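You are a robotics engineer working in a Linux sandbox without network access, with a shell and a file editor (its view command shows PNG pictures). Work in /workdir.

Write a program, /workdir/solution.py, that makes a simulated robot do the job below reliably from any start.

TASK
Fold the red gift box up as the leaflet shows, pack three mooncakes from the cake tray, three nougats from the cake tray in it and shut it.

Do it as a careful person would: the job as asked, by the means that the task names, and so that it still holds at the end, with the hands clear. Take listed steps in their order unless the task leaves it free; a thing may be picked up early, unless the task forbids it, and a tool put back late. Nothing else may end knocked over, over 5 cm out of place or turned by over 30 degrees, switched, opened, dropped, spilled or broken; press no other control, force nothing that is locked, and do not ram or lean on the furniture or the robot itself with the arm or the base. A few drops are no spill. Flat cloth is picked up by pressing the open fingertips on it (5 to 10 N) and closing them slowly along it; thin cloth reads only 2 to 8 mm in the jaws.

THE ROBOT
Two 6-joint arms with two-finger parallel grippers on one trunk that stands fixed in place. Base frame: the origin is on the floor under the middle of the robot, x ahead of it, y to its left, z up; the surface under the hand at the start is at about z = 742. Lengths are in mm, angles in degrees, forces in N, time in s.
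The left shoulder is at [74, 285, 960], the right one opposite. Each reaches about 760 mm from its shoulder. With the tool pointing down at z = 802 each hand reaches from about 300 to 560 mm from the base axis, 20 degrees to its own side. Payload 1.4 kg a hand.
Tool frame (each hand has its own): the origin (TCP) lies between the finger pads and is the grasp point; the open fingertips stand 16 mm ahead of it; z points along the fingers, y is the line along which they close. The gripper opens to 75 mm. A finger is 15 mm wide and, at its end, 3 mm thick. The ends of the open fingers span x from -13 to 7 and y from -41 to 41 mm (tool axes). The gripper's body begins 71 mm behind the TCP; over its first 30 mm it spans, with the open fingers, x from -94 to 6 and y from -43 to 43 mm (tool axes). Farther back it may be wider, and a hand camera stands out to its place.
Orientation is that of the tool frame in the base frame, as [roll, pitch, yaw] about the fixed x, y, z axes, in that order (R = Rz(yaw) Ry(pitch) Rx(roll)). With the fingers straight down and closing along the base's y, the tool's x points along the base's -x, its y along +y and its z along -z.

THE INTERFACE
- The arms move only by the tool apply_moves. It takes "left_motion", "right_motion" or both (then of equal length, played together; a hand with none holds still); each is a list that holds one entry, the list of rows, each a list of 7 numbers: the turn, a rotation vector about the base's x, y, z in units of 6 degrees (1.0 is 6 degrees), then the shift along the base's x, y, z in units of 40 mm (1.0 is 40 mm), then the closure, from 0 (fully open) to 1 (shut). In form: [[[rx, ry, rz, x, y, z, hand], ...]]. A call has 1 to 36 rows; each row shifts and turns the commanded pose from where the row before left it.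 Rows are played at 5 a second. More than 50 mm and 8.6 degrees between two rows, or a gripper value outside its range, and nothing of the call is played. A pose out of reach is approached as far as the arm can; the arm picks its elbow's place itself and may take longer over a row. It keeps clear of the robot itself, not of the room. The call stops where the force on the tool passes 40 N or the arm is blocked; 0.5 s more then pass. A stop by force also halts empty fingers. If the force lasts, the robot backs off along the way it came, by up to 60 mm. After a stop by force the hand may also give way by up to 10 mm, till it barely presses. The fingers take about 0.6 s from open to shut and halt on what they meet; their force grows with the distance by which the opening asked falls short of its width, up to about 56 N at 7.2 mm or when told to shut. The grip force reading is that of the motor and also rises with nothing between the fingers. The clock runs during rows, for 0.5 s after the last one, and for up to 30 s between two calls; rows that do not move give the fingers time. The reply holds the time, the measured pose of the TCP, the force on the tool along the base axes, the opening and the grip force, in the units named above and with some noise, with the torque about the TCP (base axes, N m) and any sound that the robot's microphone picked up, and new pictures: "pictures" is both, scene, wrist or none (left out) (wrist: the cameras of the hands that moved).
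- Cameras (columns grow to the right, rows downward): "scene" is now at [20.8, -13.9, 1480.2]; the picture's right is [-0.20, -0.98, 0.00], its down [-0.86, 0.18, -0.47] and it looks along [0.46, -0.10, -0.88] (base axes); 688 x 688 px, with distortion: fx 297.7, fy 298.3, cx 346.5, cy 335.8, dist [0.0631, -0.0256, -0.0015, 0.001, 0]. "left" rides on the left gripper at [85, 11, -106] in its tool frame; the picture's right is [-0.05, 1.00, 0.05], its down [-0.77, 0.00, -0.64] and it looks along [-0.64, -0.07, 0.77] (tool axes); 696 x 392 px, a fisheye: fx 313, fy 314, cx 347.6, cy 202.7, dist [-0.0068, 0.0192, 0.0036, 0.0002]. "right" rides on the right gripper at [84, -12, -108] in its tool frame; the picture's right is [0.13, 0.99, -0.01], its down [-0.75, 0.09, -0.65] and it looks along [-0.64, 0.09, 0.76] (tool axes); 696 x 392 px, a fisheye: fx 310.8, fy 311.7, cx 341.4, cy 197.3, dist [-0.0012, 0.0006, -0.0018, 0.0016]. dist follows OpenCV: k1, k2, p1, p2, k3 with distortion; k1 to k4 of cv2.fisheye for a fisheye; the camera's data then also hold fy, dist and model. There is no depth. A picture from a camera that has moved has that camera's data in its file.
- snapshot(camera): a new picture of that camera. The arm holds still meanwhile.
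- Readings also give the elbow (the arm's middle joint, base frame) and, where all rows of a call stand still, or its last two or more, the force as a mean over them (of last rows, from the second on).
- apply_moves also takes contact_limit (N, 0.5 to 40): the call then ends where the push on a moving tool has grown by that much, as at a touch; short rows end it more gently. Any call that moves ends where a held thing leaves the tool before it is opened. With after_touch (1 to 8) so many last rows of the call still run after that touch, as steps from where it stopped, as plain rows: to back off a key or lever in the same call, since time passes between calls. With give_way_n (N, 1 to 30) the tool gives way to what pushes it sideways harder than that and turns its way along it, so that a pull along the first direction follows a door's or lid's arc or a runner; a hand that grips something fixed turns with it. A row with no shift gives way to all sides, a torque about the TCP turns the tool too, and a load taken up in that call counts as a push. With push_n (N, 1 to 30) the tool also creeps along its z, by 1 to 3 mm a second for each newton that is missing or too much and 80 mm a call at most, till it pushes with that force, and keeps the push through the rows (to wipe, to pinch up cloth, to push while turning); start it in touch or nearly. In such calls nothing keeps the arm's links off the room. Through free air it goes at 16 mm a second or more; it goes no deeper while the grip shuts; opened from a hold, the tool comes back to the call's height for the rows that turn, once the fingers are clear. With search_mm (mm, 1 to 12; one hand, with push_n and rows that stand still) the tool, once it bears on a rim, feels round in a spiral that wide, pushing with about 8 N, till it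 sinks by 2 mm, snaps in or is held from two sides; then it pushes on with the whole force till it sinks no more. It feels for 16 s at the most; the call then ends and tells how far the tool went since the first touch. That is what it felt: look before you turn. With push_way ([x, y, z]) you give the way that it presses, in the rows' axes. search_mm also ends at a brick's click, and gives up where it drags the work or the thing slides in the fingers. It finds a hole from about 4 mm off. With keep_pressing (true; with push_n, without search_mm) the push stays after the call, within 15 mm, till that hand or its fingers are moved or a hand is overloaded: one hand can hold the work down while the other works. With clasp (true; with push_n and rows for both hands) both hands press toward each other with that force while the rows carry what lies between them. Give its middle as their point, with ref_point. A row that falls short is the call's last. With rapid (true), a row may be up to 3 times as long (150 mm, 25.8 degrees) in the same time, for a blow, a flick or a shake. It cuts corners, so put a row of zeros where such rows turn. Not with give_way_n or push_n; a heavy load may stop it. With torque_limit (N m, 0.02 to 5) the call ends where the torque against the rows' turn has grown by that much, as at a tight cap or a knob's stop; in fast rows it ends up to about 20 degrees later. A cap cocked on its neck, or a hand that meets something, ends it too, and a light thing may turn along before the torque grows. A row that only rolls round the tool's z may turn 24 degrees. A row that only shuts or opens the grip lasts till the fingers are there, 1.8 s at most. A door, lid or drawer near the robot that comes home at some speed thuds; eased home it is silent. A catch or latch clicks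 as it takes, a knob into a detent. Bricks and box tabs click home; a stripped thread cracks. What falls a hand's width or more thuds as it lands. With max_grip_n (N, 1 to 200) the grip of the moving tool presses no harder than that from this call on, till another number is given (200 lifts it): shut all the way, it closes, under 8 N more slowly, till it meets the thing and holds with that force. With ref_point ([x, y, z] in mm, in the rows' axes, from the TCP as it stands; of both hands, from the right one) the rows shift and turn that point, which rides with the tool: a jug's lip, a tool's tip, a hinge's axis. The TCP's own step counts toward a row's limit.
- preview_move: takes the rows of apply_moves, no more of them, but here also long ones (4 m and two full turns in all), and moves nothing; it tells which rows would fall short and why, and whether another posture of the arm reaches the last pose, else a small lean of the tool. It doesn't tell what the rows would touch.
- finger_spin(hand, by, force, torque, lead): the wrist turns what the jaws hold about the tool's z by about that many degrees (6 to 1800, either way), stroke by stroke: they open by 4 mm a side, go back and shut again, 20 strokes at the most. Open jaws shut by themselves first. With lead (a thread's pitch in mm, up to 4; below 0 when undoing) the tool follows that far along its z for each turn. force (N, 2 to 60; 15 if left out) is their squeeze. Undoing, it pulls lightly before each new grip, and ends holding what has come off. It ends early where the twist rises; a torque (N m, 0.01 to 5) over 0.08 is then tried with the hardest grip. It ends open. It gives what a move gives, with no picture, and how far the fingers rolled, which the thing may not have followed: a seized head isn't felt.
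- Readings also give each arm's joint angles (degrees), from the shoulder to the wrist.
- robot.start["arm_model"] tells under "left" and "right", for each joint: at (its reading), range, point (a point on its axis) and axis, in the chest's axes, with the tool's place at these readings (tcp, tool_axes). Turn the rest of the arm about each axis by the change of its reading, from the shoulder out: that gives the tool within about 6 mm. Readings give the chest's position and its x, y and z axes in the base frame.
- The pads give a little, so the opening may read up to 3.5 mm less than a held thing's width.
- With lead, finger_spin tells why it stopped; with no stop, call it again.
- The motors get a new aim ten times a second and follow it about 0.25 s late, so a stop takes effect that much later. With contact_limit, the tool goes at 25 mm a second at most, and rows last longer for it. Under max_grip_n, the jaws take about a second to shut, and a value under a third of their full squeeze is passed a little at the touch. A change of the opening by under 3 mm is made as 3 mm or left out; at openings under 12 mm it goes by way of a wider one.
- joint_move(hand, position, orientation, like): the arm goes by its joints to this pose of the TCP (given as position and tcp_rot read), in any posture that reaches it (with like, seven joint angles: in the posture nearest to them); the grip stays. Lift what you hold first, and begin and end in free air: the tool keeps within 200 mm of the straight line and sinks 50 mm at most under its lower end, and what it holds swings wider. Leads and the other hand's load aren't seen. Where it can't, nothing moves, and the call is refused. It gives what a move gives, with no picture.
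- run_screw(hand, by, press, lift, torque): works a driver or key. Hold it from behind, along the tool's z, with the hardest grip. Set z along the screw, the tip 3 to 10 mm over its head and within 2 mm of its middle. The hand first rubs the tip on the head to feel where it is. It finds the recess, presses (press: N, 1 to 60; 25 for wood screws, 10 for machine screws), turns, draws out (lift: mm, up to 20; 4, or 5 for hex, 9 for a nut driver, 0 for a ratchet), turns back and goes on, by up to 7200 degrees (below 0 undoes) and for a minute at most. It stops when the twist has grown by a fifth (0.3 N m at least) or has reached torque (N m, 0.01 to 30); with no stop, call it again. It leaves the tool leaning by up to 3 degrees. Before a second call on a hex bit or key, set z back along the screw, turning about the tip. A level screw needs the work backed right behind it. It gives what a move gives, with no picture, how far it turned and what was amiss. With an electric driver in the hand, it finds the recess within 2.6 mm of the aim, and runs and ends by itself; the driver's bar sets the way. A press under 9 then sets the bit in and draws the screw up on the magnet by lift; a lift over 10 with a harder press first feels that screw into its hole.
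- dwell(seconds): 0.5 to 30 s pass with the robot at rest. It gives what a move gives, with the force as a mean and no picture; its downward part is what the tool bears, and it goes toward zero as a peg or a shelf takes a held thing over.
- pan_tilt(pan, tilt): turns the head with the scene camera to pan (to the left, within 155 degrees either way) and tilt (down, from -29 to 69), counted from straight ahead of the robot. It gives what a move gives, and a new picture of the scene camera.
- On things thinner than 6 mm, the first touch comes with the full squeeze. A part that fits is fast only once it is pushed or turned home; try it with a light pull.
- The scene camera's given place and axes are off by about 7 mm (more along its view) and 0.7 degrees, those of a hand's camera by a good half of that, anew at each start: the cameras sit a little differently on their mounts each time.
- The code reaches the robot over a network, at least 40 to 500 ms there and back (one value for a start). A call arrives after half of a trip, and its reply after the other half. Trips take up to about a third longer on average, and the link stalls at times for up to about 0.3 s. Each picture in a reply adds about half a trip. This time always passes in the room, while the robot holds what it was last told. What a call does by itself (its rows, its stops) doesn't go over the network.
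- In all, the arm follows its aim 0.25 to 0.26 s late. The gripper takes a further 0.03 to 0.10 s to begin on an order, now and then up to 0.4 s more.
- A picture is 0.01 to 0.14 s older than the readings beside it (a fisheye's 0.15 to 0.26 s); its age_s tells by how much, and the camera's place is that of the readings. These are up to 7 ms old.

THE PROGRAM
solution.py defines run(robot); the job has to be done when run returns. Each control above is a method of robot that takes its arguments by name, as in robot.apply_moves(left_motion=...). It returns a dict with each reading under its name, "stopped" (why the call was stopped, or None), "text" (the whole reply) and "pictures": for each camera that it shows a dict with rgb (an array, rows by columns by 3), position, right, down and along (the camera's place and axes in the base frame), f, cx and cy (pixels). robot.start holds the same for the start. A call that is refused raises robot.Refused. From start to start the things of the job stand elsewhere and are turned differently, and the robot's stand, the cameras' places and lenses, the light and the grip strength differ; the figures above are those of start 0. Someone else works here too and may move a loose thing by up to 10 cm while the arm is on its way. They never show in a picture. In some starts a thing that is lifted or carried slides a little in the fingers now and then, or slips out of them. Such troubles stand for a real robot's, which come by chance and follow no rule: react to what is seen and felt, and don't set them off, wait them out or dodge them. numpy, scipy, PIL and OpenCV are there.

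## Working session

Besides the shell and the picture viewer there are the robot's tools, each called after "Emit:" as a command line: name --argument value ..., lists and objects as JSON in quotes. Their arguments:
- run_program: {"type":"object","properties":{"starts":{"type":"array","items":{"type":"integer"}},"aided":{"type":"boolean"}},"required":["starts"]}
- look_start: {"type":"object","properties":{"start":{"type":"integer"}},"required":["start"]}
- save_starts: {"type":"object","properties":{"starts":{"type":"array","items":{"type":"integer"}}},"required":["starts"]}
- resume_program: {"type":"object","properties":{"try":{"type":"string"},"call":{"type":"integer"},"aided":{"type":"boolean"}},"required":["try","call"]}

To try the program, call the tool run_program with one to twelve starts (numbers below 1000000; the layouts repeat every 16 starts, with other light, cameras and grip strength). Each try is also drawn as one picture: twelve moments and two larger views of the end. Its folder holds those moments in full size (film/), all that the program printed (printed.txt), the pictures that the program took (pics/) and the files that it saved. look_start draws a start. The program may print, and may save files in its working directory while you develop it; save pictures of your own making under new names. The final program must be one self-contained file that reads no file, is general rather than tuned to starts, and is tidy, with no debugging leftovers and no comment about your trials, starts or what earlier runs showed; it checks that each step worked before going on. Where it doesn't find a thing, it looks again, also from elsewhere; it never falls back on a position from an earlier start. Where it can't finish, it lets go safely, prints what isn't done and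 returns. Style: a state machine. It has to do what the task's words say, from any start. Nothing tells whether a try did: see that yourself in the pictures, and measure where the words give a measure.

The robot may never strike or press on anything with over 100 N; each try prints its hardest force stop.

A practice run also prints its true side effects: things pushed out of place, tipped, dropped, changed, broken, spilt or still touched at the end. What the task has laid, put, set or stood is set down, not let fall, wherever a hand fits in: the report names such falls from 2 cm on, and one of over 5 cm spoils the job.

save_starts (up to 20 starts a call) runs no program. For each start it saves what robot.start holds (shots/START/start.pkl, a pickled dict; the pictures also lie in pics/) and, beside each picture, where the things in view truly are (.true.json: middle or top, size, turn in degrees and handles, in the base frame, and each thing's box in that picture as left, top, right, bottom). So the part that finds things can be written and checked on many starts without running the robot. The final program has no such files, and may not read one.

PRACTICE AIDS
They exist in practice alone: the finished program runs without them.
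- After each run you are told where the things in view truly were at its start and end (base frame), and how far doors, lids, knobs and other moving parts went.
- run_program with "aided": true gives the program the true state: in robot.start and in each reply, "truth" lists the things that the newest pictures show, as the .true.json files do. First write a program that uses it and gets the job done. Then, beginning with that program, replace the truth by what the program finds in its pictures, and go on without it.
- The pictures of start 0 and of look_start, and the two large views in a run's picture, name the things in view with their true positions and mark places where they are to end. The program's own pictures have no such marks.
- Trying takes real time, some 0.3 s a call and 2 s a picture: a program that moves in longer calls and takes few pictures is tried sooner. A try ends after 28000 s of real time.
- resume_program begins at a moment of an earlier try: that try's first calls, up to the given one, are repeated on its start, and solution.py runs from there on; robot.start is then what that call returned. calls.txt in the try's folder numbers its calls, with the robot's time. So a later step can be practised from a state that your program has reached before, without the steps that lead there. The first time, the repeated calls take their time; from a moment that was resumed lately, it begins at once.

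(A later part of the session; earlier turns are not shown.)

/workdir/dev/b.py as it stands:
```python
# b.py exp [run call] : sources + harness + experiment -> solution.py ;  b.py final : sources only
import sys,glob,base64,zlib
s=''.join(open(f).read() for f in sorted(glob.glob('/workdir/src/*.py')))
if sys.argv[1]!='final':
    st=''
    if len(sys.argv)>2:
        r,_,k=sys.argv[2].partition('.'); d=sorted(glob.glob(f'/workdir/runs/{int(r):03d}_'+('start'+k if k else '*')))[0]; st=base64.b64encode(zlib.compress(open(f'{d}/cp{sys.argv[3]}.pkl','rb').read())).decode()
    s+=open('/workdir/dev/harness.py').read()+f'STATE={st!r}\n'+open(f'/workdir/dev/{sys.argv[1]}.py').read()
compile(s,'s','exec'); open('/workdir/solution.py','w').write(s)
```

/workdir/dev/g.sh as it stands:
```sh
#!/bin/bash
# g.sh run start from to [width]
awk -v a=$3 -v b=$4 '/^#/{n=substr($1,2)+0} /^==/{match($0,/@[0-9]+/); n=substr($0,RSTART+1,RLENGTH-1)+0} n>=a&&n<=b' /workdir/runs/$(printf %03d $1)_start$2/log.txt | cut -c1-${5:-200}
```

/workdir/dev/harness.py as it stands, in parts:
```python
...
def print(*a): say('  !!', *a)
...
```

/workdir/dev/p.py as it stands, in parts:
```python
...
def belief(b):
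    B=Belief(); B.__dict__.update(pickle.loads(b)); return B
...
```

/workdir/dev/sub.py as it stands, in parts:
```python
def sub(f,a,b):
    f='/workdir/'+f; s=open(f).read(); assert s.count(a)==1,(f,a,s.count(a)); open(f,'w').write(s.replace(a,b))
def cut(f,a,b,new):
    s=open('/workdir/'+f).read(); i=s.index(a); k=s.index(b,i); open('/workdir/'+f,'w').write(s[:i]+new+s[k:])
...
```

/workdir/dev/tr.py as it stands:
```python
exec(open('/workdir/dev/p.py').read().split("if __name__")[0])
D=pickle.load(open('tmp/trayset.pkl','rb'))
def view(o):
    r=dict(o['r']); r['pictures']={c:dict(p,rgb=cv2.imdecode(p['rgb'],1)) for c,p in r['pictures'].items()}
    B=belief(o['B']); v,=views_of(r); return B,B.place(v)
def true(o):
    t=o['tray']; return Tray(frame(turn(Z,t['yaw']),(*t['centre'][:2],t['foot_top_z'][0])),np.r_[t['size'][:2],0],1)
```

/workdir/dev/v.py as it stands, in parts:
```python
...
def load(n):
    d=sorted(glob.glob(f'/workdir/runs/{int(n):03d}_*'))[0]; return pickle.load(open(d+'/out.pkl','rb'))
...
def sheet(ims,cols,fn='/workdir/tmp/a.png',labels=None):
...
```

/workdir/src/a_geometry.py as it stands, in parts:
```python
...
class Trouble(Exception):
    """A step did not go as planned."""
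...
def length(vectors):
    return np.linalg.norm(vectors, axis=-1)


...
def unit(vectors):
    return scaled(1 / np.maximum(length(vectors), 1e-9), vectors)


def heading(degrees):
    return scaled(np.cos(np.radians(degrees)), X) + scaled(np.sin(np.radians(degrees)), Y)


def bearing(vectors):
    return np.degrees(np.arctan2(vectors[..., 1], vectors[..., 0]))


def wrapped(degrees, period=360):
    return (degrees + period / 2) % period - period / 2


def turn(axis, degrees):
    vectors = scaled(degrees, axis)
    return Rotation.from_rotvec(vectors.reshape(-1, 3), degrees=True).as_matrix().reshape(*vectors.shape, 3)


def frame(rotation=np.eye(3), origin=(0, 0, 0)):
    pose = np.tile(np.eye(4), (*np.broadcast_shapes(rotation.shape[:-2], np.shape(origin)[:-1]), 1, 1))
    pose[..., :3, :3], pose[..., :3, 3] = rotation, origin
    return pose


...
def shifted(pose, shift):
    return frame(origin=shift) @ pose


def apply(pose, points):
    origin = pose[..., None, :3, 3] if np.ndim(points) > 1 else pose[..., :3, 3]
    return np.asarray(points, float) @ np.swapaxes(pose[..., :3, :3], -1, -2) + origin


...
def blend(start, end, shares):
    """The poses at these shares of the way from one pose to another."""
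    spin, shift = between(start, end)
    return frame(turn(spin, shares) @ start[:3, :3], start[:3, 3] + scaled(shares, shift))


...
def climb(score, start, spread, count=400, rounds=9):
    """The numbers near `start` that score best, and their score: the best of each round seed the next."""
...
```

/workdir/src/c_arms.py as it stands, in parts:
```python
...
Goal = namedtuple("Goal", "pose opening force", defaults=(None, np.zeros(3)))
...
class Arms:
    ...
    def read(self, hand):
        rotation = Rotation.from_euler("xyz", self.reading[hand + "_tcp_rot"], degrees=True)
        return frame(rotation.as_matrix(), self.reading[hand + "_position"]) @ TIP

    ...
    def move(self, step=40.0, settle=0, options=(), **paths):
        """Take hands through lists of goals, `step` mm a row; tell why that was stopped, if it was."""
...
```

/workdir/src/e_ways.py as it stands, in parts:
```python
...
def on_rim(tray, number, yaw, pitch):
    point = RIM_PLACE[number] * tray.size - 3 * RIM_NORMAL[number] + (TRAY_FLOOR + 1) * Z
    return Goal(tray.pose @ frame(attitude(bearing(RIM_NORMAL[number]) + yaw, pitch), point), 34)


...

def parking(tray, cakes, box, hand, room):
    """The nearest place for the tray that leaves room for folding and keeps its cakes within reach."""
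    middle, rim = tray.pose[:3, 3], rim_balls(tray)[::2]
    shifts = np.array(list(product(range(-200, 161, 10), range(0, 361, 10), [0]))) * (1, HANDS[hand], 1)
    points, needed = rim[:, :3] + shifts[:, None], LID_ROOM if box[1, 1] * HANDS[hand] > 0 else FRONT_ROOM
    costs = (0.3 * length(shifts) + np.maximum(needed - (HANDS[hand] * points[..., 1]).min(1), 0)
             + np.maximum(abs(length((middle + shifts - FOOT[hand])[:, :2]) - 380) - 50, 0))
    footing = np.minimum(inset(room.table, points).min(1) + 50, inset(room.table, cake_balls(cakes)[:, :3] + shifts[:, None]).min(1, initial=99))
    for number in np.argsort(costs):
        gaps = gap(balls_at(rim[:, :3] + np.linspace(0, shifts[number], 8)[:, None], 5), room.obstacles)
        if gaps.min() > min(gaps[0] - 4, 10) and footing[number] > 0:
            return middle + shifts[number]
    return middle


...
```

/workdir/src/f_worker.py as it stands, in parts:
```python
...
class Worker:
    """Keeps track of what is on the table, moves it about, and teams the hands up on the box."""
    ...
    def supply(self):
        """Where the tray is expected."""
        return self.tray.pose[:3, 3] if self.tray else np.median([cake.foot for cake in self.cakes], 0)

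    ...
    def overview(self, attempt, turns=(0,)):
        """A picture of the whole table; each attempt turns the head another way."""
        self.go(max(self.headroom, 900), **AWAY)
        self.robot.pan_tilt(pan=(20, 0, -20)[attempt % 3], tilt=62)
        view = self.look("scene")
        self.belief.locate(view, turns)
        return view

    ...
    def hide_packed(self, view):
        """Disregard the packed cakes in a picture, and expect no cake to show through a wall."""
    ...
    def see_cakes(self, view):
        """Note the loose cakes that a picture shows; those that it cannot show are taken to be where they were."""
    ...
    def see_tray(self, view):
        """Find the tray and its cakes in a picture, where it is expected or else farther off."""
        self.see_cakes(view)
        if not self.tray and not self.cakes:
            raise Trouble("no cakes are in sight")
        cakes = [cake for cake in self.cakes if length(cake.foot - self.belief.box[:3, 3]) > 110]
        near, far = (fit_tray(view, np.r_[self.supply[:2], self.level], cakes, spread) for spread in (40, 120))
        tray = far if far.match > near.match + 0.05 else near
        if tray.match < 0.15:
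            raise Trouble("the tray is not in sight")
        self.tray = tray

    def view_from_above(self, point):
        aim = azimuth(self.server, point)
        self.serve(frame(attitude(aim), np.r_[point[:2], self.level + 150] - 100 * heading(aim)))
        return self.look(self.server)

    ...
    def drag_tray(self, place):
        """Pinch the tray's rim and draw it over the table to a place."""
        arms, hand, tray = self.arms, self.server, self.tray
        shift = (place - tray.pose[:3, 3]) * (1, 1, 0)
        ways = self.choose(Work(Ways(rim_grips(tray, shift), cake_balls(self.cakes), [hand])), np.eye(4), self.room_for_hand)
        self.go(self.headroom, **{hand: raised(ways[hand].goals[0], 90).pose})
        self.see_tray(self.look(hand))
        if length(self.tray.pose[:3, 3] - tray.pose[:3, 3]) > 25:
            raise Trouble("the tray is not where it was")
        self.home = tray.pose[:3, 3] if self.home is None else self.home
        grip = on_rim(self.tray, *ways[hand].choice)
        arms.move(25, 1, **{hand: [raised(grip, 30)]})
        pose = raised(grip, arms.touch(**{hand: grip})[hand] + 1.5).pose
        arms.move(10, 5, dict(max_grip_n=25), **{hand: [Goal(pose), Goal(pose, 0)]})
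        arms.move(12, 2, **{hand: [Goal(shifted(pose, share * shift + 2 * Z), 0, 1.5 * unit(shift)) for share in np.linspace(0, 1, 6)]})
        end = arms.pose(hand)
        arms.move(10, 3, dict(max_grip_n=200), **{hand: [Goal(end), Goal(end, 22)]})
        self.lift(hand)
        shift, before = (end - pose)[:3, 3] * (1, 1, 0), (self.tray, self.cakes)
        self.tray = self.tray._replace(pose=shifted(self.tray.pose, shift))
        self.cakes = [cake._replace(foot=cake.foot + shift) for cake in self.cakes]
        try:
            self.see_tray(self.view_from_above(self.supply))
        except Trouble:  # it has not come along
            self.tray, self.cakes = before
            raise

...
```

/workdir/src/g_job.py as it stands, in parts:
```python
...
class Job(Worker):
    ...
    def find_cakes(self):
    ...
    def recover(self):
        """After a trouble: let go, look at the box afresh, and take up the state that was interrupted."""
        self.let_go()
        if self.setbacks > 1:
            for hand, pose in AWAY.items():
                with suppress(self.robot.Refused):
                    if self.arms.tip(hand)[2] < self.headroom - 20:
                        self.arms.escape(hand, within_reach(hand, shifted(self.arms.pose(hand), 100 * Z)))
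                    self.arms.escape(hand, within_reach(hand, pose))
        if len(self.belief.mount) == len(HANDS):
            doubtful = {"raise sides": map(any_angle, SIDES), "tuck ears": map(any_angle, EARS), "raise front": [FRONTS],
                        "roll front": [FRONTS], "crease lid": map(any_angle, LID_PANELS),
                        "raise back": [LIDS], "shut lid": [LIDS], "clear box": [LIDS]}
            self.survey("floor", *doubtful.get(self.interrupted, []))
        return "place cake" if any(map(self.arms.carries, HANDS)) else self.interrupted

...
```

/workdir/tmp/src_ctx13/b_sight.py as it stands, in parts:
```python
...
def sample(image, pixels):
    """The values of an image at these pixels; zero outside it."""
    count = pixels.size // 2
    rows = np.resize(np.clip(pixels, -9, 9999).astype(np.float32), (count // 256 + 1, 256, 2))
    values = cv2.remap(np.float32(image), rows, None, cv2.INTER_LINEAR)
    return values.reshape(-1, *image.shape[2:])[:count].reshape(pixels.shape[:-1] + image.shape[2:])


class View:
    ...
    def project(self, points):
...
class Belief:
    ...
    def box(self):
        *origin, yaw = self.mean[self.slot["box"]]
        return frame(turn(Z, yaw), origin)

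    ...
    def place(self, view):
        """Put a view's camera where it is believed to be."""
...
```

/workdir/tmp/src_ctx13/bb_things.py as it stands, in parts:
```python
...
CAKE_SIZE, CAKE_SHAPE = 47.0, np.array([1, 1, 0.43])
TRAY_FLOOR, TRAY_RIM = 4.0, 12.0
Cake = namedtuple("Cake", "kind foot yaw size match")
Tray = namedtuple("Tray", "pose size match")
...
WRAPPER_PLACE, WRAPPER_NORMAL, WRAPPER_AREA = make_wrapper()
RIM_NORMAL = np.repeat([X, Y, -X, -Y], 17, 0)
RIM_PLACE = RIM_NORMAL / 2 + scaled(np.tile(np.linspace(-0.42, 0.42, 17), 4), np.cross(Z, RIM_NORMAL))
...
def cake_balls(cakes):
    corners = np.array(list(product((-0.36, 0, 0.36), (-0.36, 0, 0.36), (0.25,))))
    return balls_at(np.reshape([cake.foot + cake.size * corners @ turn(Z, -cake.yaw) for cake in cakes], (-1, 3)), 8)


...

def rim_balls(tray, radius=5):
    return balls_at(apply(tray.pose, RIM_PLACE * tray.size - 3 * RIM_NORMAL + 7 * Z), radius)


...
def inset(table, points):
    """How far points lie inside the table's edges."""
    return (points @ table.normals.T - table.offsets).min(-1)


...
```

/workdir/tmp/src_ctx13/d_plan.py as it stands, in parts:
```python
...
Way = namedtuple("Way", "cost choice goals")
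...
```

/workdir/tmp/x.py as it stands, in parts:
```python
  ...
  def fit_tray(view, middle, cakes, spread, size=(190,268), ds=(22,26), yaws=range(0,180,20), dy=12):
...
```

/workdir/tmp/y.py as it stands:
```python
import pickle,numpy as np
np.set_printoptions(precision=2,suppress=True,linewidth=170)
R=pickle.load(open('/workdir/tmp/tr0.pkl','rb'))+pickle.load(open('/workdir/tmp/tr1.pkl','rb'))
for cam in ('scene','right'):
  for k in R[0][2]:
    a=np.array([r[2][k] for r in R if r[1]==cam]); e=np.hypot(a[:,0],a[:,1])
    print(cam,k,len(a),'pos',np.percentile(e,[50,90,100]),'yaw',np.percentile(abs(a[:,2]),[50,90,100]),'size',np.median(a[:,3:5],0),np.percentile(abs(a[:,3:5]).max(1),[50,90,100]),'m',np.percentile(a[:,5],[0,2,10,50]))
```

View /workdir/tmp/a.png

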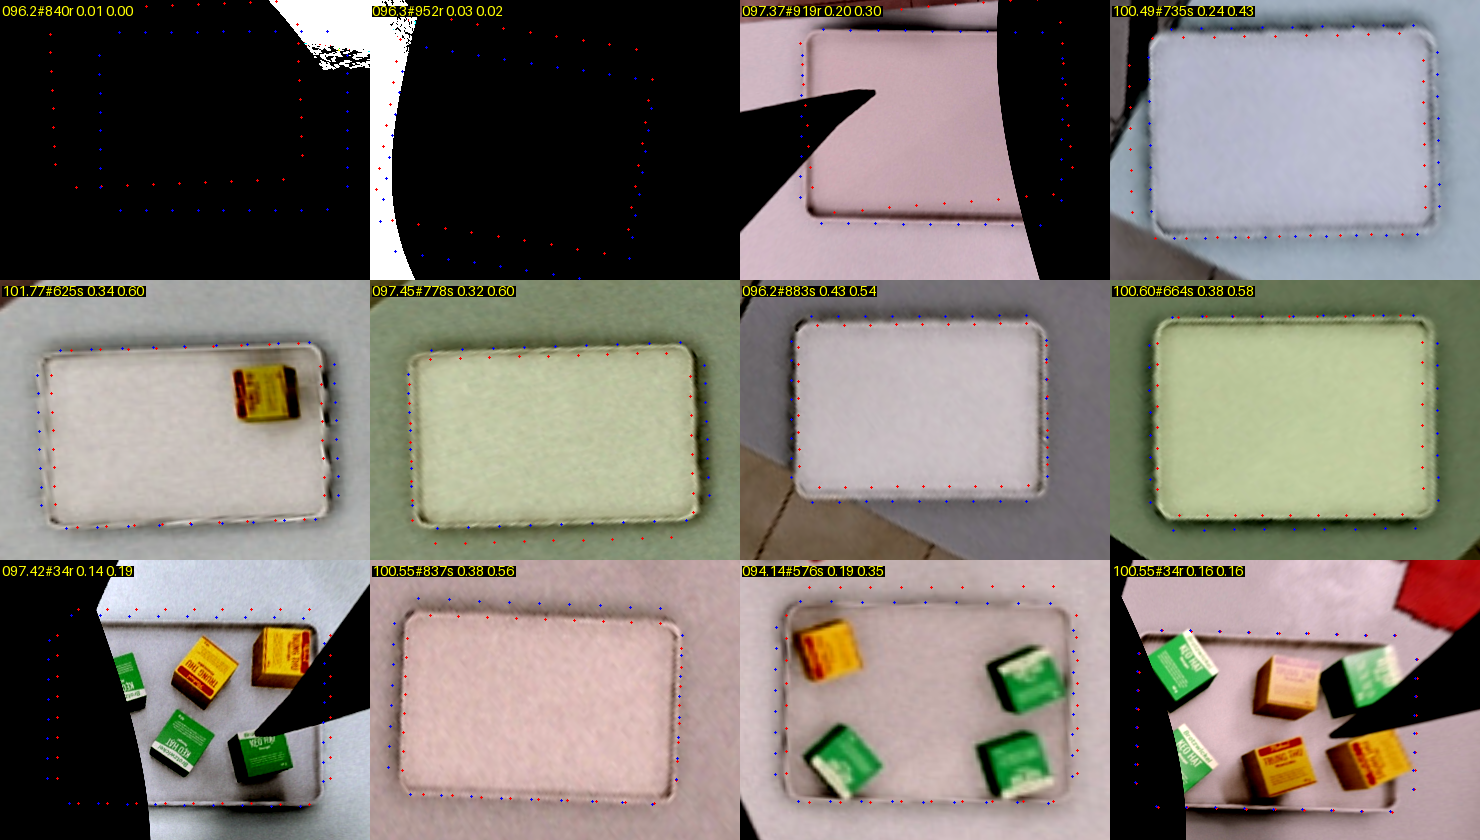

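```bash
cd /workdir && cp -r src tmp/src_ctx14 && cat dev/sub.py && grep -n "def blend" -A10 src/a_geometry.py && grep -n "def hide" -A6 src/b_sight.py && grep -n "home\|drag_tray\|rim_grips\|fit_tray" src/*.py dev/fake.py | cut -c1-150
```

```text
def sub(f,a,b):
    f='/workdir/'+f; s=open(f).read(); assert s.count(a)==1,(f,a,s.count(a)); open(f,'w').write(s.replace(a,b))
def cut(f,a,b,new):
    s=open('/workdir/'+f).read(); i=s.index(a); k=s.index(b,i); open('/workdir/'+f,'w').write(s[:i]+new+s[k:])
W='src/f_worker.py'; J='src/g_job.py'; T='src/bb_things.py'; E_='src/e_ways.py'; C='src/c_arms.py'; G='src/a_geometry.py'; S='src/b_sight.py'; P='src/d_plan.py'
88:def blend(start, end, shares):
89-    """The poses at these shares of the way from one pose to another."""
90-    spin, shift = between(start, end)
91-    return frame(turn(spin, shares) @ start[:3, :3], start[:3, 3] + scaled(shares, shift))
92-
93-
94-def balls_at(points, radius):
95-    return np.concatenate([points, np.broadcast_to(radius, points.shape[:-1])[..., None]], -1)
96-
97-
98-def gap(balls, others):
73:    def hide(self, points):
74-        """Disregard the thing on which these points lie."""
75-        for image in (self.clear, *self.colours.values()):
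76-            cv2.fillConvexPoly(image, cv2.convexHull(self.project(points).round().astype(np.int32)), 0)
77-
78-    def scale(self, points):
79-        return self.picture["f"] / length(points - self.pose[:3, 3])
src/bb_things.py:66:def fit_tray(view, middle, cakes, spread):
src/e_ways.py:162:    """Rolling the inner wall over the ears and pressing its tabs home."""
src/e_ways.py:233:def rim_grips(tray, shift):
src/f_worker.py:17:        self.home = None  # where the tray stood before it was moved
src/f_worker.py:137:        near, far = (fit_tray(view, np.r_[self.supply[:2], self.level], cakes, spread) for spread in (40, 120))
src/f_worker.py:287:    def drag_tray(self, place):
src/f_worker.py:291:        ways = self.choose(Work(Ways(rim_grips(tray, shift), cake_balls(self.cakes), [hand])), np.eye(4), self.room_for_hand)
src/f_worker.py:296:        self.home = tray.pose[:3, 3] if self.home is None else self.home
src/g_job.py:50:        self.drag_tray(place)
src/g_job.py:292:        if self.home is None:
src/g_job.py:295:        lane = np.concatenate([rim_balls(self.tray)[::2] + np.r_[share * (self.home - self.supply), 0]
src/g_job.py:314:        if length(self.home - self.supply) < 25:
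src/g_job.py:316:        self.drag_tray(self.home)
```

```bash
cd /workdir && cat > tmp/e.py <<'E'
exec(open('dev/sub.py').read())
sub(T,'TRAY_FLOOR, TRAY_RIM = 4.0, 12.0','TRAY_SIZE, TRAY_FLOOR, TRAY_RIM = np.array([190.0, 268, 0]), 4.0, 12.0')
cut(T,'def fit_tray(','def rim_balls','''def fit_tray(view, guess, cakes, spread, turns):
    """The tray near a guess and around these cakes that fits a picture best: its rim is a light line between shaded walls."""
    grey, free = np.log(view.rgb.mean(2) + 10), np.float32(view.card < -0.5)
    for cake in cakes:
        outline = cake.foot + 1.15 * cake.size * CAKE_SHAPE * WRAPPER_PLACE @ turn(Z, -cake.yaw)
        cv2.fillConvexPoly(free, cv2.convexHull(view.project(outline).astype(np.int32)), 0)
    corners, section = cake_balls(cakes)[:, :3], ((-2, TRAY_RIM), (-6.5, TRAY_RIM), (2.5, TRAY_RIM), (-16, 6), (12, 6))

    def tray(trials, match=0):
        return Tray(frame(turn(Z, trials[..., 3]) @ guess.pose[:3, :3], trials[..., :3]), trials[..., 4:], match)

    def score(trials):
        pose, size, _ = tray(trials)
        pixels = view.project(np.array([apply(pose, RIM_PLACE * size[:, None] + out * RIM_NORMAL + up * Z) for out, up in section]))
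        shades, shown = sample(grey, pixels), sample(free, pixels)
        line = np.clip(shades[0] - shades[1:3], -0.04, 0.06) + 0.7 * shown[3:] * np.clip(shades[3:] - shades[1:3], -0.04, 0.08)
        outside = (abs(apply(np.linalg.inv(pose), corners)) - size[:, None] / 2)[..., :2].max(2) + 8
        return (10 * (line * shown[:3].min(0)).mean((0, 2)) - 0.002 * np.clip(outside, 0, 10).sum(1)
                - 0.004 * guess.match * abs(size - guess.size).sum(1))

    fits = [climb(score, np.r_[guess.pose[:3, 3], yaw, guess.size], (spread, spread, 0, 12, 22, 26, 0), 800) for yaw in turns]
    return tray(*max(fits, key=lambda fit: fit[1]))


''')
cut(W,'        cakes = [cake for cake in self.cakes if length(cake.foot - self.belief.box[:3, 3]) > 110]','    def view_from_above','''        guess = self.tray or Tray(np.eye(4), TRAY_SIZE, 0)
        guess = guess._replace(pose=frame(guess.pose[:3, :3], np.r_[self.supply[:2], self.level]))
        cakes = [cake for cake in self.cakes if length(cake.foot - self.supply) < 130]
        tray = fit_tray(view, guess, cakes, 120 if self.tray else 50, range(-80, 90, 20))
        tray = max(tray, fit_tray(view, guess, cakes, 30, [0]), key=lambda fit: fit.match - 0.08 * (fit is tray))
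        if tray.match < 0.12:
            raise Trouble("the tray is not in sight")
        self.tray = tray

''')
cut(E_,'def rim_grips(','def parking','''def tray_motion(tray, shift, spin):
    """The steps of a move of the tray, as transforms of the base frame."""
    return blend(tray.pose, shifted(tray.pose @ frame(turn(Z, spin)), shift), np.linspace(0, 1, 7)) @ np.linalg.inv(tray.pose)


def rim_grips(tray, shift, spin):
    """The ways to move the tray by its rim; it swings least when drawn in line with its middle."""
    steps = tray_motion(tray, shift, spin)[::3]
    for grip in product(range(len(RIM_PLACE)), (90, -90), (0, 15, 30)):
        start = on_rim(tray, *grip)
        lever = start.pose[:3, 3] - tray.pose[:3, 3]
        cost = 0.3 * abs(np.cross(lever, unit(shift))[2]) + 10 * (lever @ shift < 0) + 0.3 * grip[2]
        yield Way(cost, grip, [start._replace(pose=pose) for pose in steps @ start.pose])


''')
sub(W,'def drag_tray(self, place):\n        """Pinch the tray\'s rim and draw it over the table to a place."""','def drag_tray(self, place, spin=0):\n        """Pinch the tray\'s rim and draw it over the table to a place, turning it by an angle."""')
sub(W,'rim_grips(tray, shift)','rim_grips(tray, shift, spin)')
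sub(W,'self.home = tray.pose[:3, 3] if self.home is None else self.home','self.home = tray.pose if self.home is None else self.home')
sub(W,'''        arms.move(12, 2, **{hand: [Goal(shifted(pose, share * shift + 2 * Z), 0, 1.5 * unit(shift)) for share in np.linspace(0, 1, 6)]})''','''        steps = tray_motion(tray, shift, spin)
        arms.move(12, 2, **{hand: [Goal(shifted(step @ pose, 2 * Z), 0, 1.5 * unit(shift)) for step in steps]})''')
sub(W,'''        shift, before = (end - pose)[:3, 3] * (1, 1, 0), (self.tray, self.cakes)
        self.tray = self.tray._replace(pose=shifted(self.tray.pose, shift))
        self.cakes = [cake._replace(foot=cake.foot + shift) for cake in self.cakes]''','''        moved, before = shifted(steps[-1], (end - steps[-1] @ pose)[:3, 3] * (1, 1, 0)), (self.tray, self.cakes)
        self.tray = self.tray._replace(pose=moved @ self.tray.pose)
        self.cakes = [cake._replace(foot=apply(moved, cake.foot), yaw=cake.yaw + spin) for cake in self.cakes]''')
sub(J,'''np.r_[share * (self.home - self.supply), 0]''','''np.r_[share * (self.home[:3, 3] - self.supply), 0]''')
sub(J,'''        if length(self.home - self.supply) < 25:
            return "check lid"
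        self.drag_tray(self.home)''','''        spin = wrapped(bearing(self.home[:, 0]) - bearing(self.tray.pose[:, 0]), 180)
        if length(self.home[:3, 3] - self.supply) < 25 and abs(spin) < 15:
            return "check lid"
        self.drag_tray(self.home[:3, 3], spin)''')
E
python tmp/e.py; sed -n 1,87p src/a_geometry.py | grep -A7 -E "^def (turn|between|shifted|frame|unit)\("
cat > dev/trt.py <<'E'
# replays see_tray over each run's tray views, with the prior carried along
exec(open('/workdir/dev/tr.py').read())
import time
runs=sorted({o['tag'].split('#')[0] for o in D if o['tag']>'097'})[int(sys.argv[1])::2]; res=[]; rng=np.random.default_rng(0)
for run in runs:
    w=Worker.__new__(Worker); w.tray=None; w.cakes=[]; w.packed=[]; last=None
    for i,o in enumerate(D):
        if o['tag'].split('#')[0]!=run: continue
        B,v=view(o); w.belief=B; T=true(o); jump=0
        if w.tray is None and o['state']!='find tray': break
        if last is not None:
            M=T.pose@np.linalg.inv(last.pose); jump=rng.random()<.25 and o['state']!='find tray'
            if jump: M=shifted(M,rng.uniform(50,100)*heading(rng.uniform(0,360)))
            w.tray=w.tray._replace(pose=M@w.tray.pose); w.cakes=[c._replace(foot=apply(M,c.foot)) for c in w.cakes if o['state'] not in ('clear box','return tray')]
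        last=T; t0=time.time(); err=''
        try: w.see_tray(v)
        except Trouble as e: err=str(e)
        t=w.tray; a=np.r_[(t.pose-T.pose)[:2,3],wrapped(bearing(t.pose[:,0])-bearing(T.pose[:,0]),180),(t.size-T.size)[:2],t.match,time.time()-t0]
        res.append((o['tag'],o['cam'],{'j':a},i))
        if err or length(a[:2])>26 or abs(a[2])>4 or abs(a[3:5]).max()>22:
            print(o['tag'],i,o['cam'],o['state'],'JUMP'*int(jump),err,a[:5].round(),'%.2f'%a[5],flush=True)
            w.tray=T._replace(match=.4); w.cakes=[]
pickle.dump(res,open(f'tmp/tr{sys.argv[1]}.pkl','wb'))
E
time (timeout 560 python dev/trt.py 0 & timeout 560 python dev/trt.py 1; wait); python tmp/y.py
```

```text
def unit(vectors):
    return scaled(1 / np.maximum(length(vectors), 1e-9), vectors)


def heading(degrees):
    return scaled(np.cos(np.radians(degrees)), X) + scaled(np.sin(np.radians(degrees)), Y)


--
def turn(axis, degrees):
    vectors = scaled(degrees, axis)
    return Rotation.from_rotvec(vectors.reshape(-1, 3), degrees=True).as_matrix().reshape(*vectors.shape, 3)


def frame(rotation=np.eye(3), origin=(0, 0, 0)):
    pose = np.tile(np.eye(4), (*np.broadcast_shapes(rotation.shape[:-2], np.shape(origin)[:-1]), 1, 1))
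    pose[..., :3, :3], pose[..., :3, 3] = rotation, origin
    return pose


def about(point, axis, degrees):
    return frame(turn(axis, degrees), point) @ frame(origin=-point)
--
def shifted(pose, shift):
    return frame(origin=shift) @ pose


def apply(pose, points):
    origin = pose[..., None, :3, 3] if np.ndim(points) > 1 else pose[..., :3, 3]
    return np.asarray(points, float) @ np.swapaxes(pose[..., :3, :3], -1, -2) + origin

--
def between(start, end):
    """The turn (a rotation vector) and the shift from one pose to another."""
    rotation = Rotation.from_matrix(end[:3, :3] @ start[:3, :3].T)
    return rotation.as_rotvec(degrees=True), end[:3, 3] - start[:3, 3]


097.32#47 148 right clear tray JUMP  [ -8. -30.  -0.   4.  29.] 0.48
097.36#34 167 right clear tray JUMP  [ 66. -18.  -0.  -2.   1.] 0.13
097.37#34 178 right clear tray JUMP the tray is not in sight [-82. -33.  -1.  -2.  -0.] 0.54
097.41#651 196 scene find cakes JUMP  [-68.  -4.  -1.   6.  12.] 0.14
097.45#34 231 right clear tray JUMP the tray is not in sight [ 24. -64.   1.  -0.  -1.] 0.63
098.33#49 253 right clear tray JUMP  [-19. -19.   2.   0.  -6.] 0.38
100.50#32 300 right clear tray JUMP the tray is not in sight [ 88. -14.   1.   5.  14.] 0.53
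100.50#49 302 right clear tray JUMP  [ 40. -82.   8.  -1.  -0.] 0.13
100.51#32 305 right clear tray JUMP  [ 34. -31.  88.  13.  12.] 0.17
100.54#34 317 right clear tray JUMP  [88. -7. -0.  0. -1.] 0.15
100.55#32 327 right clear tray JUMP  [63. 27. -1.  2.  4.] 0.20
100.56#34 339 right clear tray JUMP  [55. 36. -1. -5. 15.] 0.23
100.55#34 328 right clear tray   [  1. -26.  -1.  -4.  -0.] 0.16
100.55#47 329 right clear tray   [ -7. -26.  -0.   2.  -0.] 0.40
100.62#34 379 right clear tray JUMP  [ 63. -39.   0.  -5.   1.] 0.20
100.61#34 372 right clear tray JUMP  [-53.  30.   1.  -2.  -3.] 0.14
100.62#55 382 right clear tray JUMP  [ 25. -14.   0.  -1.  -6.] 0.36
100.61#49 375 right clear tray  the tray is not in sight [ 6. 13.  1. 20. -1.] 0.41
100.66#48 393 right clear tray JUMP the tray is not in sight [81. 26. -0.  1. -2.] 0.20
101.53#34 426 right clear tray JUMP the tray is not in sight [ 44. -96.  -1.  -2.  -2.] 0.52
101.57#34 437 right clear tray JUMP  [ -2. -28.  -1.  13.   1.] 0.14
101.58#49 450 right clear tray JUMP  [-53.   2.   1.  -2.  14.] 0.24
101.61#34 482 right clear tray JUMP the tray is not in sight [ -0. -70.   1.   1.  -2.] 0.50
101.59#70 463 right clear tray JUMP  [-18. -46.   0.  39.   1.] 0.21
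101.59#758 470 right return tray   [ 45. -32.  52.  -3.  -4.] 0.21
101.59#792 474 right return tray   [ 116. -124.   53.   -6.   -1.] 0.19
101.59#794 475 right return tray JUMP the tray is not in sight [-35.  76.   0.   0.   0.] 0.40
101.65#597 497 scene find cakes JUMP  [-1.  2.  1. 24.  4.] 0.29
scene old 109 pos [ 8.6  14.47 25.68] yaw [0.64 1.92 2.97] size [16.99  5.32] [17.69 20.94 24.3 ] m [0.38 0.47 0.5  0.65]
scene ridge1 109 pos [ 8.27 16.01 28.73] yaw [0.68 1.9  2.64] size [-0.41  0.2 ] [ 2.15  8.87 17.94] m [0.19 0.24 0.27 0.4 ]
scene mix2 109 pos [ 8.14 15.63 24.86] yaw [0.66 1.88 2.59] size [3.08 8.52] [10.76 14.66 18.14] m [0.29 0.33 0.37 0.49]
right old 167 pos [12.64 21.82 53.03] yaw [0.83 2.   7.87] size [2.58 1.03] [ 6.02 14.75 21.89] m [-0.    0.22  0.32  0.52]
right ridge1 167 pos [ 9.97 21.18 46.08] yaw [0.73 1.91 8.93] size [-2.1  -2.05] [ 4.07  9.72 21.46] m [0.01 0.16 0.28 0.47]
right mix2 167 pos [10.64 17.04 46.38] yaw [0.78 1.82 8.48] size [-1.75 -2.65] [ 4.26  9.61 17.64] m [0.   0.18 0.3  0.52]
real	9m20.016s
user	17m23.749s
sys	1m1.024s
```

```bash
cd /workdir && cat > tmp/z.py <<'E'
import glob,re,numpy as np
for d in sorted(glob.glob('runs/0[89]*_start*')+glob.glob('runs/1*_start*')):
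    try: s=open(d+'/log.txt').read()
    except: continue
    last=None
    for blk,st in re.findall(r'(.*?)^== (.*?) @',s,re.M|re.S):
        for m in re.finditer(r'#(\d+).* ct=\((.*?)\)',blk):
            v=np.array(eval(m[2]))
            if last is not None and np.hypot(*(v-last)[:2])>8 and 'tray' not in st: print(d[5:],st,m[1],last,v)
            last=v
E
python tmp/z.py
```

```text
(no output)
```

```bash
cd /workdir && grep -n "def see_cakes" -A26 src/f_worker.py; ps aux | grep -c "dev/trt"
```

```text
121:    def see_cakes(self, view):
122-        """Note the loose cakes that a picture shows; those that it cannot show are taken to be where they were."""
123-        packed = [apply(self.belief.box, cake.foot) for cake in self.packed]
124-        hidden = [cake for cake in self.cakes if sample(view.clear, view.project(cake_balls([cake])[:, :3])).mean() < 0.8]
125-        self.cakes = []
126-        for cake in find_cakes(self.hide_packed(view), self.level + TRAY_FLOOR) + hidden:
127-            if all(length(cake.foot - foot) > 36 for foot in packed + [known.foot for known in self.cakes]):
128-                self.cakes.append(cake)
129-        self.cakes = [cake for cake in self.cakes if length(cake.foot - [self.supply, self.belief.box[:3, 3]]).min() < 240]
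130-
131-    def see_tray(self, view):
132-        """Find the tray and its cakes in a picture, where it is expected or else farther off."""
133-        self.see_cakes(view)
134-        if not self.tray and not self.cakes:
135-            raise Trouble("no cakes are in sight")
136-        guess = self.tray or Tray(np.eye(4), TRAY_SIZE, 0)
137-        guess = guess._replace(pose=frame(guess.pose[:3, :3], np.r_[self.supply[:2], self.level]))
138-        cakes = [cake for cake in self.cakes if length(cake.foot - self.supply) < 130]
139-        tray = fit_tray(view, guess, cakes, 120 if self.tray else 50, range(-80, 90, 20))
140-        tray = max(tray, fit_tray(view, guess, cakes, 30, [0]), key=lambda fit: fit.match - 0.08 * (fit is tray))
141-        if tray.match < 0.12:
142-            raise Trouble("the tray is not in sight")
143-        self.tray = tray
144-
145-    def view_from_above(self, point):
146-        aim = azimuth(self.server, point)
147-        self.serve(frame(attitude(aim), np.r_[point[:2], self.level + 150] - 100 * heading(aim)))
1
```

```bash
cd /workdir && cat > tmp/e.py <<'E'
exec(open('dev/sub.py').read())
cut(W,'    def see_cakes(self, view):','    def view_from_above','''    def see_cakes(self, view):
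        """Note and tell the loose cakes that a picture shows; those that it cannot show are taken to be where they were."""
        packed = [apply(self.belief.box, cake.foot) for cake in self.packed]
        hidden = [cake for cake in self.cakes if sample(view.clear, view.project(cake_balls([cake])[:, :3])).mean() < 0.8]
        shown, self.cakes = find_cakes(self.hide_packed(view), self.level + TRAY_FLOOR), []
        for cake in shown + hidden:
            if all(length(cake.foot - foot) > 36 for foot in packed + [known.foot for known in self.cakes]):
                self.cakes.append(cake)
        self.cakes = [cake for cake in self.cakes if length(cake.foot - [self.supply, self.belief.box[:3, 3]]).min() < 240
                      and (not self.table or inset(self.table, cake.foot) > -60)]
        return shown

    def see_tray(self, view):
        """Find the tray and its cakes in a picture, where it is expected or else farther off."""
        shown = self.see_cakes(view)
        if not self.tray and not self.cakes:
            raise Trouble("no cakes are in sight")
        guess = self.tray or Tray(np.eye(4), TRAY_SIZE, 0)
        guess = guess._replace(pose=frame(guess.pose[:3, :3], np.r_[self.supply[:2], self.level]))
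        fit = partial(fit_tray, view, guess, [cake for cake in shown if length(cake.foot - self.supply) < 130])
        near, far = fit(30, [0]), fit(110 if self.tray else 50, (-8, 8, *range(-80, 90, 20)))
        tray = far if far.match > near.match + 0.08 else near
        if tray.match < 0.12:
            raise Trouble("the tray is not in sight")
        self.tray = tray

''')
sub(T,'0.002 * np.clip(outside','0.001 * np.clip(outside')
sub(W,'''> 25:
            raise Trouble("the tray is not where it was")''','''> 30:
            self.tray = tray
            raise Trouble("the tray is not where it was")''')
sub(J,'''        return "place cake" if any(map''','''        if self.interrupted in ("clear tray", "return tray"):
            self.see_tray(self.overview(self.visits[self.state]))
        return "place cake" if any(map''')
E
python tmp/e.py; sed -i "s/if o\['tag'\]>'097'})\[int(sys.argv\[1\])::2\]/if o['tag']>'100'})[int(sys.argv[1])::2]/" dev/trt.py
(OMP_NUM_THREADS=1 timeout 570 python dev/trt.py 0 & OMP_NUM_THREADS=1 timeout 570 python dev/trt.py 1; wait); python tmp/y.py
```

```text
scene old 109 pos [ 8.6  14.47 25.68] yaw [0.64 1.92 2.97] size [16.99  5.32] [17.69 20.94 24.3 ] m [0.38 0.47 0.5  0.65]
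scene ridge1 109 pos [ 8.27 16.01 28.73] yaw [0.68 1.9  2.64] size [-0.41  0.2 ] [ 2.15  8.87 17.94] m [0.19 0.24 0.27 0.4 ]
scene mix2 109 pos [ 8.14 15.63 24.86] yaw [0.66 1.88 2.59] size [3.08 8.52] [10.76 14.66 18.14] m [0.29 0.33 0.37 0.49]
right old 167 pos [12.64 21.82 53.03] yaw [0.83 2.   7.87] size [2.58 1.03] [ 6.02 14.75 21.89] m [-0.    0.22  0.32  0.52]
right ridge1 167 pos [ 9.97 21.18 46.08] yaw [0.73 1.91 8.93] size [-2.1  -2.05] [ 4.07  9.72 21.46] m [0.01 0.16 0.28 0.47]
right mix2 167 pos [10.64 17.04 46.38] yaw [0.78 1.82 8.48] size [-1.75 -2.65] [ 4.26  9.61 17.64] m [0.   0.18 0.3  0.52]Traceback (most recent call last):
  File "/workdir/dev/trt.py", line 16, in <module>
    try: w.see_tray(v)
         ~~~~~~~~~~^^^
  File "/workdir/src/f_worker.py", line 135, in see_tray
    shown = self.see_cakes(view)
  File "/workdir/src/f_worker.py", line 130, in see_cakes
    and (not self.table or inset(self.table, cake.foot) > -60)]
             ^^^^^^^^^^
AttributeError: 'Worker' object has no attribute 'table'
Traceback (most recent call last):
  File "/workdir/dev/trt.py", line 16, in <module>
    try: w.see_tray(v)
         ~~~~~~~~~~^^^
  File "/workdir/src/f_worker.py", line 135, in see_tray
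    shown = self.see_cakes(view)
  File "/workdir/src/f_worker.py", line 130, in see_cakes
    and (not self.table or inset(self.table, cake.foot) > -60)]
             ^^^^^^^^^^
AttributeError: 'Worker' object has no attribute 'table'
```

```bash
cd /workdir && sed -i "s/w.tray=None; w.cakes/w.tray=w.table=None; w.cakes/" dev/trt.py; rm tmp/tr0.pkl tmp/tr1.pkl
(OMP_NUM_THREADS=1 timeout 570 python dev/trt.py 0 & OMP_NUM_THREADS=1 timeout 570 python dev/trt.py 1; wait); python tmp/y.py
```

```text
100.55#34 328 right clear tray   [-10. -40.  -2.   4.   3.] 0.16
100.55#47 329 right clear tray   [ -8. -26.  -0.   2.   0.] 0.40
100.62#55 382 right clear tray JUMP  [ 49. -26.   0.  -1.   1.] 0.36
101.53#34 426 right clear tray JUMP  [79. -3. -1. -5. -2.] 0.17
101.59#758 470 right return tray   [ -22. -111.   51.   -0.   -2.] 0.19
101.59#792 474 right return tray   [  71. -115.  -38.   -6.   -6.] 0.13
101.59#794 475 right return tray  the tray is not in sight [0. 0. 0. 0. 0.] 0.40
scene j 89 pos [ 9.86 17.16 24.88] yaw [0.68 2.08 2.34] size [ 3.87 11.86] [12.94 16.57 19.75] m [0.3  0.33 0.39 0.49]
right j 184 pos [  9.47  17.4  135.37] yaw [ 0.84  1.96 50.81] size [-0.44 -1.2 ] [ 2.59  6.66 18.03] m [0.13 0.19 0.31 0.53]
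```

```bash
cd /workdir && cat > tmp/z.py <<'E'
exec(open('/workdir/dev/tr.py').read())
R=pickle.load(open('/workdir/tmp/tr0.pkl','rb'))+pickle.load(open('/workdir/tmp/tr1.pkl','rb'))
R=[r for r in R if not r[0].startswith('101.59#7') and r[1]=='right']
R.sort(key=lambda r:r[2]['j'][5])
ims=[];lab=[]
for tag,cam,row,i in R[:6]:
    o=D[i];B,v=view(o); T=true(o); a=row['j']
    P=frame(turn(Z,a[2])@T.pose[:3,:3],np.r_[T.pose[:2,3]+a[:2],B.box[2,3]])
    im=np.array(v.picture['rgb'])
    for q in v.project(apply(P,RIM_PLACE[::2]*(T.size+np.r_[a[3:5],0])+12*Z-2*RIM_NORMAL[::2])): cv2.circle(im,q.round().astype(int).tolist(),1,(0,0,255),-1)
    ims.append(cv2.resize(im[::-1,::-1],None,fx=.8,fy=.8,interpolation=cv2.INTER_AREA));lab.append(tag+' %.2f'%a[5])
sheet(ims,3,labels=lab)
E
python tmp/z.py
```

```text
(no output)
```

View /workdir/tmp/a.png

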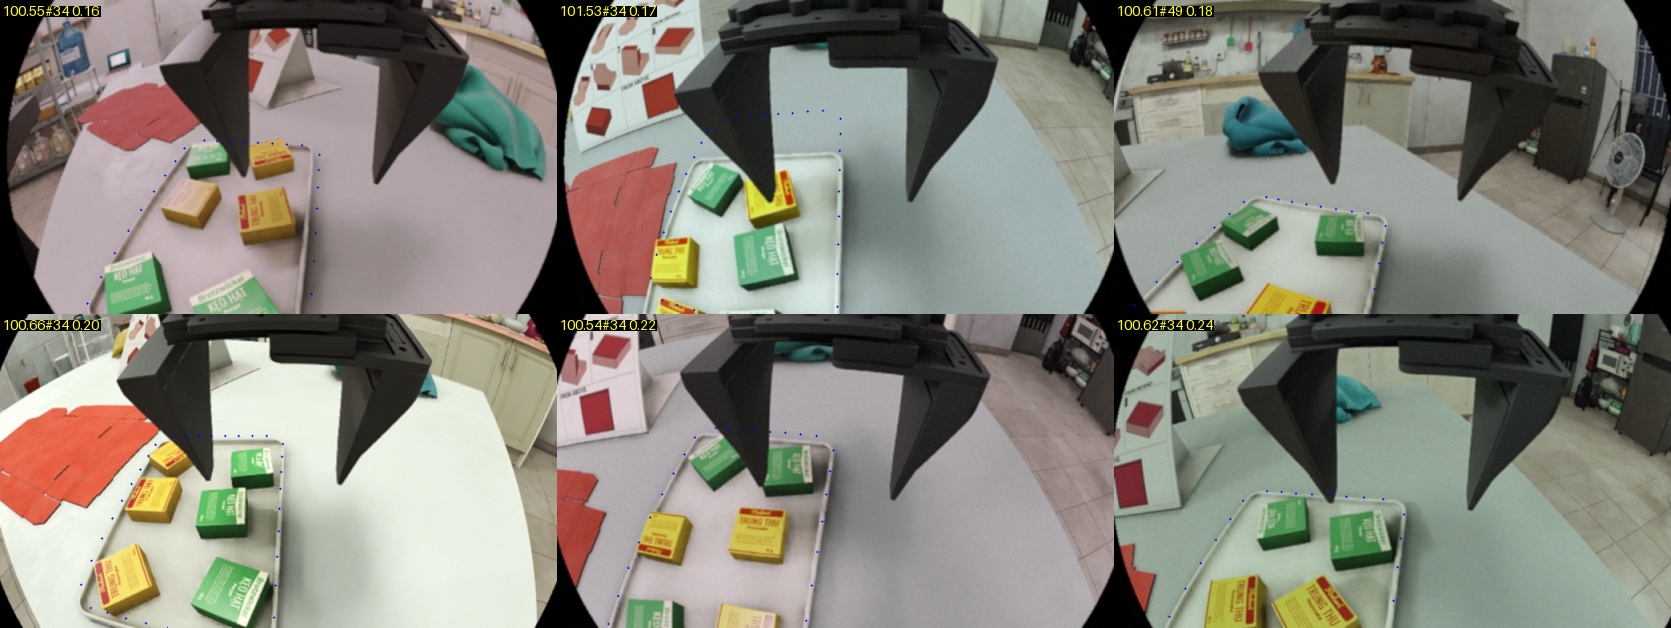

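```bash
cd /workdir && cat > tmp/e.py <<'E'
exec(open('dev/sub.py').read())
sub(W,'fit(30, [0])','fit(40, [0])')
sub(W,'''> 30:
            self.tray = tray''','''> 35:
            self.tray = tray''')
E
python tmp/e.py; python dev/b.py full && (python dev/fake.py 18 & python dev/fake.py 30; wait) 2>&1 | cut -c1-260 | tail -6
```

```text
18 cpu 81 |fb|ft|ct slide (480,0,15)|rs slide (400,240,15)|rs|te|te|te slide (400,-30,15)|te|rf|rf slide (440,-120,15) ARMS ['bend', 'stroke'] (5) ARMS ['bend', 'lift'] (5)|cl|cl|cl slide (400,30,-15)|rb|fc......|sl|cb|cb|rt|rt|cl END done|e
30 cpu 94 |fb|ft|ct|rs slide (420,120,165)|rs|te|te|te|te|rf|rf|cl slide (440,150,165) ARMS ['bend', 'stroke'] (5) ARMS ['bend', 'lift'] (2)|cl|cl slide (400,30,-165)|rb|fc......|sl|cb|rt|rt|cl END done|e
```

```bash
cd /workdir && echo 50; bash dev/g.sh 101 50 318 332 110 | tail -12;  bash dev/g.sh 101 50 452 462 150| tail -8; echo 57; bash dev/g.sh 101 57 288 297 200 | tail -8; echo 63; bash dev/g.sh 101 63 430 440 200 | tail -9; echo 53;  bash dev/g.sh 101 53 392 421 150 | tail -22
```

```text
50
#322 l[-41.5 68.9 -3.9] F(0 1 26) w0 r[-74.2 -86.6 25.2] F(-5 -3 10) w8 rgb=(396,29,738,16,0) iw=120
#323 l[-40.5 68.0 -3.9] F(-0 0 25) w0 r[-70.9 -88.0 24.7] F(-1 -0 14) w9 rgb=(398,29,738,17,0) wt=60
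#324 l[-39.1 66.7 -4.0] F(0 -1 23) w0 r[-68.2 -89.9 23.7] F(-24 -16 26) w9 rgb=(400,29,738,18,0) iw=118 wt=61
#325 rgb=(401,29,738,18,0) wt=62
#326 rgb=(401,30,738,18,0)
#328 l[-39.3 66.7 -3.8] F(0 1 25) w0 r[-69.7 -87.9 24.1] F(10 4 18) w9 rgb=(401,29,738,18,0)
#329 rgb=(400,29,738,18,0)
#330 l[-38.8 66.4 -3.9] F(2 -1 20) w0 r[-68.6 -88.4 23.2] F(-4 -3 21) w9 rgb=(401,29,738,18,0) iw=117 wt=63
#331 l[-38.5 66.4 -3.9] F(1 -2 21) w0 r[-68.5 -88.9 22.7] F(-8 -5 22) w9 iw=116 wt=64
#332 l[-37.2 59.9 0.9] F(0 0 5) w0 r[-65.5 -89.6 25.5] F(-4 -4 14) w9 !stopped in row 1 (right hand): the forc
  !! roll front: stopped in row 1 (right hand): the force on the tool passed its limit at 46 N (the readings a
== roll front @332 t=842 cpu=67
#455 r[-112.1 224.7 -4.0] F(-2 -2 9) w70
#456 l[35.9 230.6 -0.6] F(4 2 19) w0 r[-62.9 234.2 25.6] F(-9 -9 -2) w70 rgb=(471,-121,743,18,3) llw=74 rlw=3
#458 l[40.9 229.4 -2.4] F(-1 0 18) w0 r[-115.3 225.8 19.7] F(2 1 -0) w70 rgb=(471,-121,738,18,0) llw=42 rlw=1
#459 l[41.0 229.5 -2.4] F(-2 -0 17) w0 r[-112.6 226.3 1.3] F(-1 -2 0) w70
#460 l[40.1 229.4 -2.6] F(-1 1 16) w0 r[-54.0 229.4 17.0] F(-2 1 4) w25 llw=156
#462 l[41.5 229.8 -2.2] F(3 -1 19) w0 r[-83.2 225.0 49.2] F(-2 1 0) w39 !right hand out of reach, approached as far as the arm can: row 9 (row 9: the 
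  !! crease lid: a hand fell short of its goal
== crease lid @462 t=1165 cpu=84
57
#292 r[-0.4 -166.1 5.1] F(-1 -0 1) w72
#293 r[-0.2 -166.5 1.1] F(-0 0 2) w72
#294 r[-0.3 -166.5 0.2] F(0 0 4) w72
#295 r[-0.4 -166.4 -0.0] F(0 -1 5) w72
#296 r[-0.6 -166.4 -0.3] F(-0 -1 6) w72
#297 l[-0.6 62.0 2.2] F(-2 0 3) w0 r[1.2 -142.3 51.9] F(2 2 -0) w52 !stopped in row 18 (left hand): the force on the tool passed its limit at 40 N (the readings are from after the stop); the commanded
  !! raise front: stopped in row 18 (left hand): the force on the tool passed its limit at 40 N (the readings are from after the stop); the commanded pose is now the measured one
== raise front @297 t=686 cpu=95
63
#434 l[0.1 189.6 20.6] F(1 -1 1) w0 r[48.4 -56.0 19.7] F(-3 -4 1) w0
#435 l[-0.7 188.8 4.9] F(-0 0 1) w0 r[49.3 -55.0 4.7] F(-2 -2 2) w0
#436 l[-2.0 189.9 0.2] F(1 0 2) w0 r[49.2 -56.9 1.9] F(0 1 2) w0
#437 l[-2.1 190.0 -0.3] F(-1 1 2) w0 r[49.0 -56.8 1.3] F(0 2 5) w0
#438 l[-2.1 189.9 -0.4] F(-5 1 4) w0 r[49.2 -56.9 0.6] F(-3 -1 8) w0
#439 l[-2.1 189.7 -0.8] F(0 -0 6) w0
#440 l[-56.4 194.5 -0.4] F(-2 1 3) w0 r[91.7 -21.4 0.7] F(4 3 4) w0 !stopped in row 16 (left hand): the force on the tool passed its limit at 40 N (the readings are from after the stop); the commanded
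  !! crease lid: stopped in row 16 (left hand): the force on the tool passed its limit at 40 N (the readings are from after the stop); the commanded pose is now the measured one
== crease lid @440 t=937 cpu=100
53
   sv 0.98 (315,-31,-19)e(12,-6,-0,-1)
#406 l[103.9 223.4 77.7] F(-8 1 -0) w73 r[-38.4 201.0 72.1] F(1 -0 1) w0 !left hand out of reach, approached as far as the arm can: row 28 (row 28: th
   ways l(-5,-1,2,6,72)6 r(-38,200)26
  !! crease lid: a hand fell short of its goal
== crease lid @406 t=998 cpu=99
#407 l[104.1 223.5 77.7] F(2 -1 1) w73 r[-38.7 200.9 72.2] F(-1 -0 1) w22 !stopped in row 1 (left hand): the arm was blocked (arm near the other arm);
#408 l[103.5 223.6 83.5] F(0 -0 -1) w73 r[-38.8 201.0 72.5] F(1 -1 0) w22 !right hand out of reach, approached as far as the arm can: row 1 (row 1: th
#409 l[104.3 223.8 84.7] F(2 -1 -0) w73 r[-38.1 200.9 73.1] F(1 2 0) w22 !stopped in row 2 (left hand): the arm was blocked (arm near the other arm); 
#410 l[104.2 223.9 84.7] F(2 -1 1) w73 r[-38.1 200.9 73.0] F(1 2 1) w22 !right hand out of reach, approached as far as the arm can: row 1 (row 1: the 
   sv 0.98 (315,-31,-19)e(12,-6,-0,-1)
  !! recover: a hand fell short of its goal
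== recover @410 t=1003 cpu=99
#411 l[104.2 223.9 84.7] F(2 -0 1) w73 r[-38.3 200.9 73.1] F(1 1 0) w22
#412 l[103.9 224.2 90.9] F(-6 1 -1) w73 r[-38.4 201.0 73.3] F(0 0 -1) w22 !right hand out of reach, approached as far as the arm can: row 1 (row 1: th
#413 l[113.7 228.0 107.9] F(-9 1 -1) w73 r[-26.8 204.0 89.5] F(-3 -3 -0) w22
#414 l[114.5 228.1 108.7] F(-3 1 -1) w73
#416 r[-26.6 204.2 89.4] F(-1 1 0) w40
#417 rgb=(336,-115,747,-21,0)
#418 l[-78.6 143.7 158.9] F(-2 2 -1) w73 r[26.5 -159.9 159.8] F(-2 -1 -1) w75 lbe=82
   sv 0.96 (346,-123,-22)e(10,-8,-0,-1)
== recover @421 t=1022 cpu=100
   slide (420,-30,15)
```

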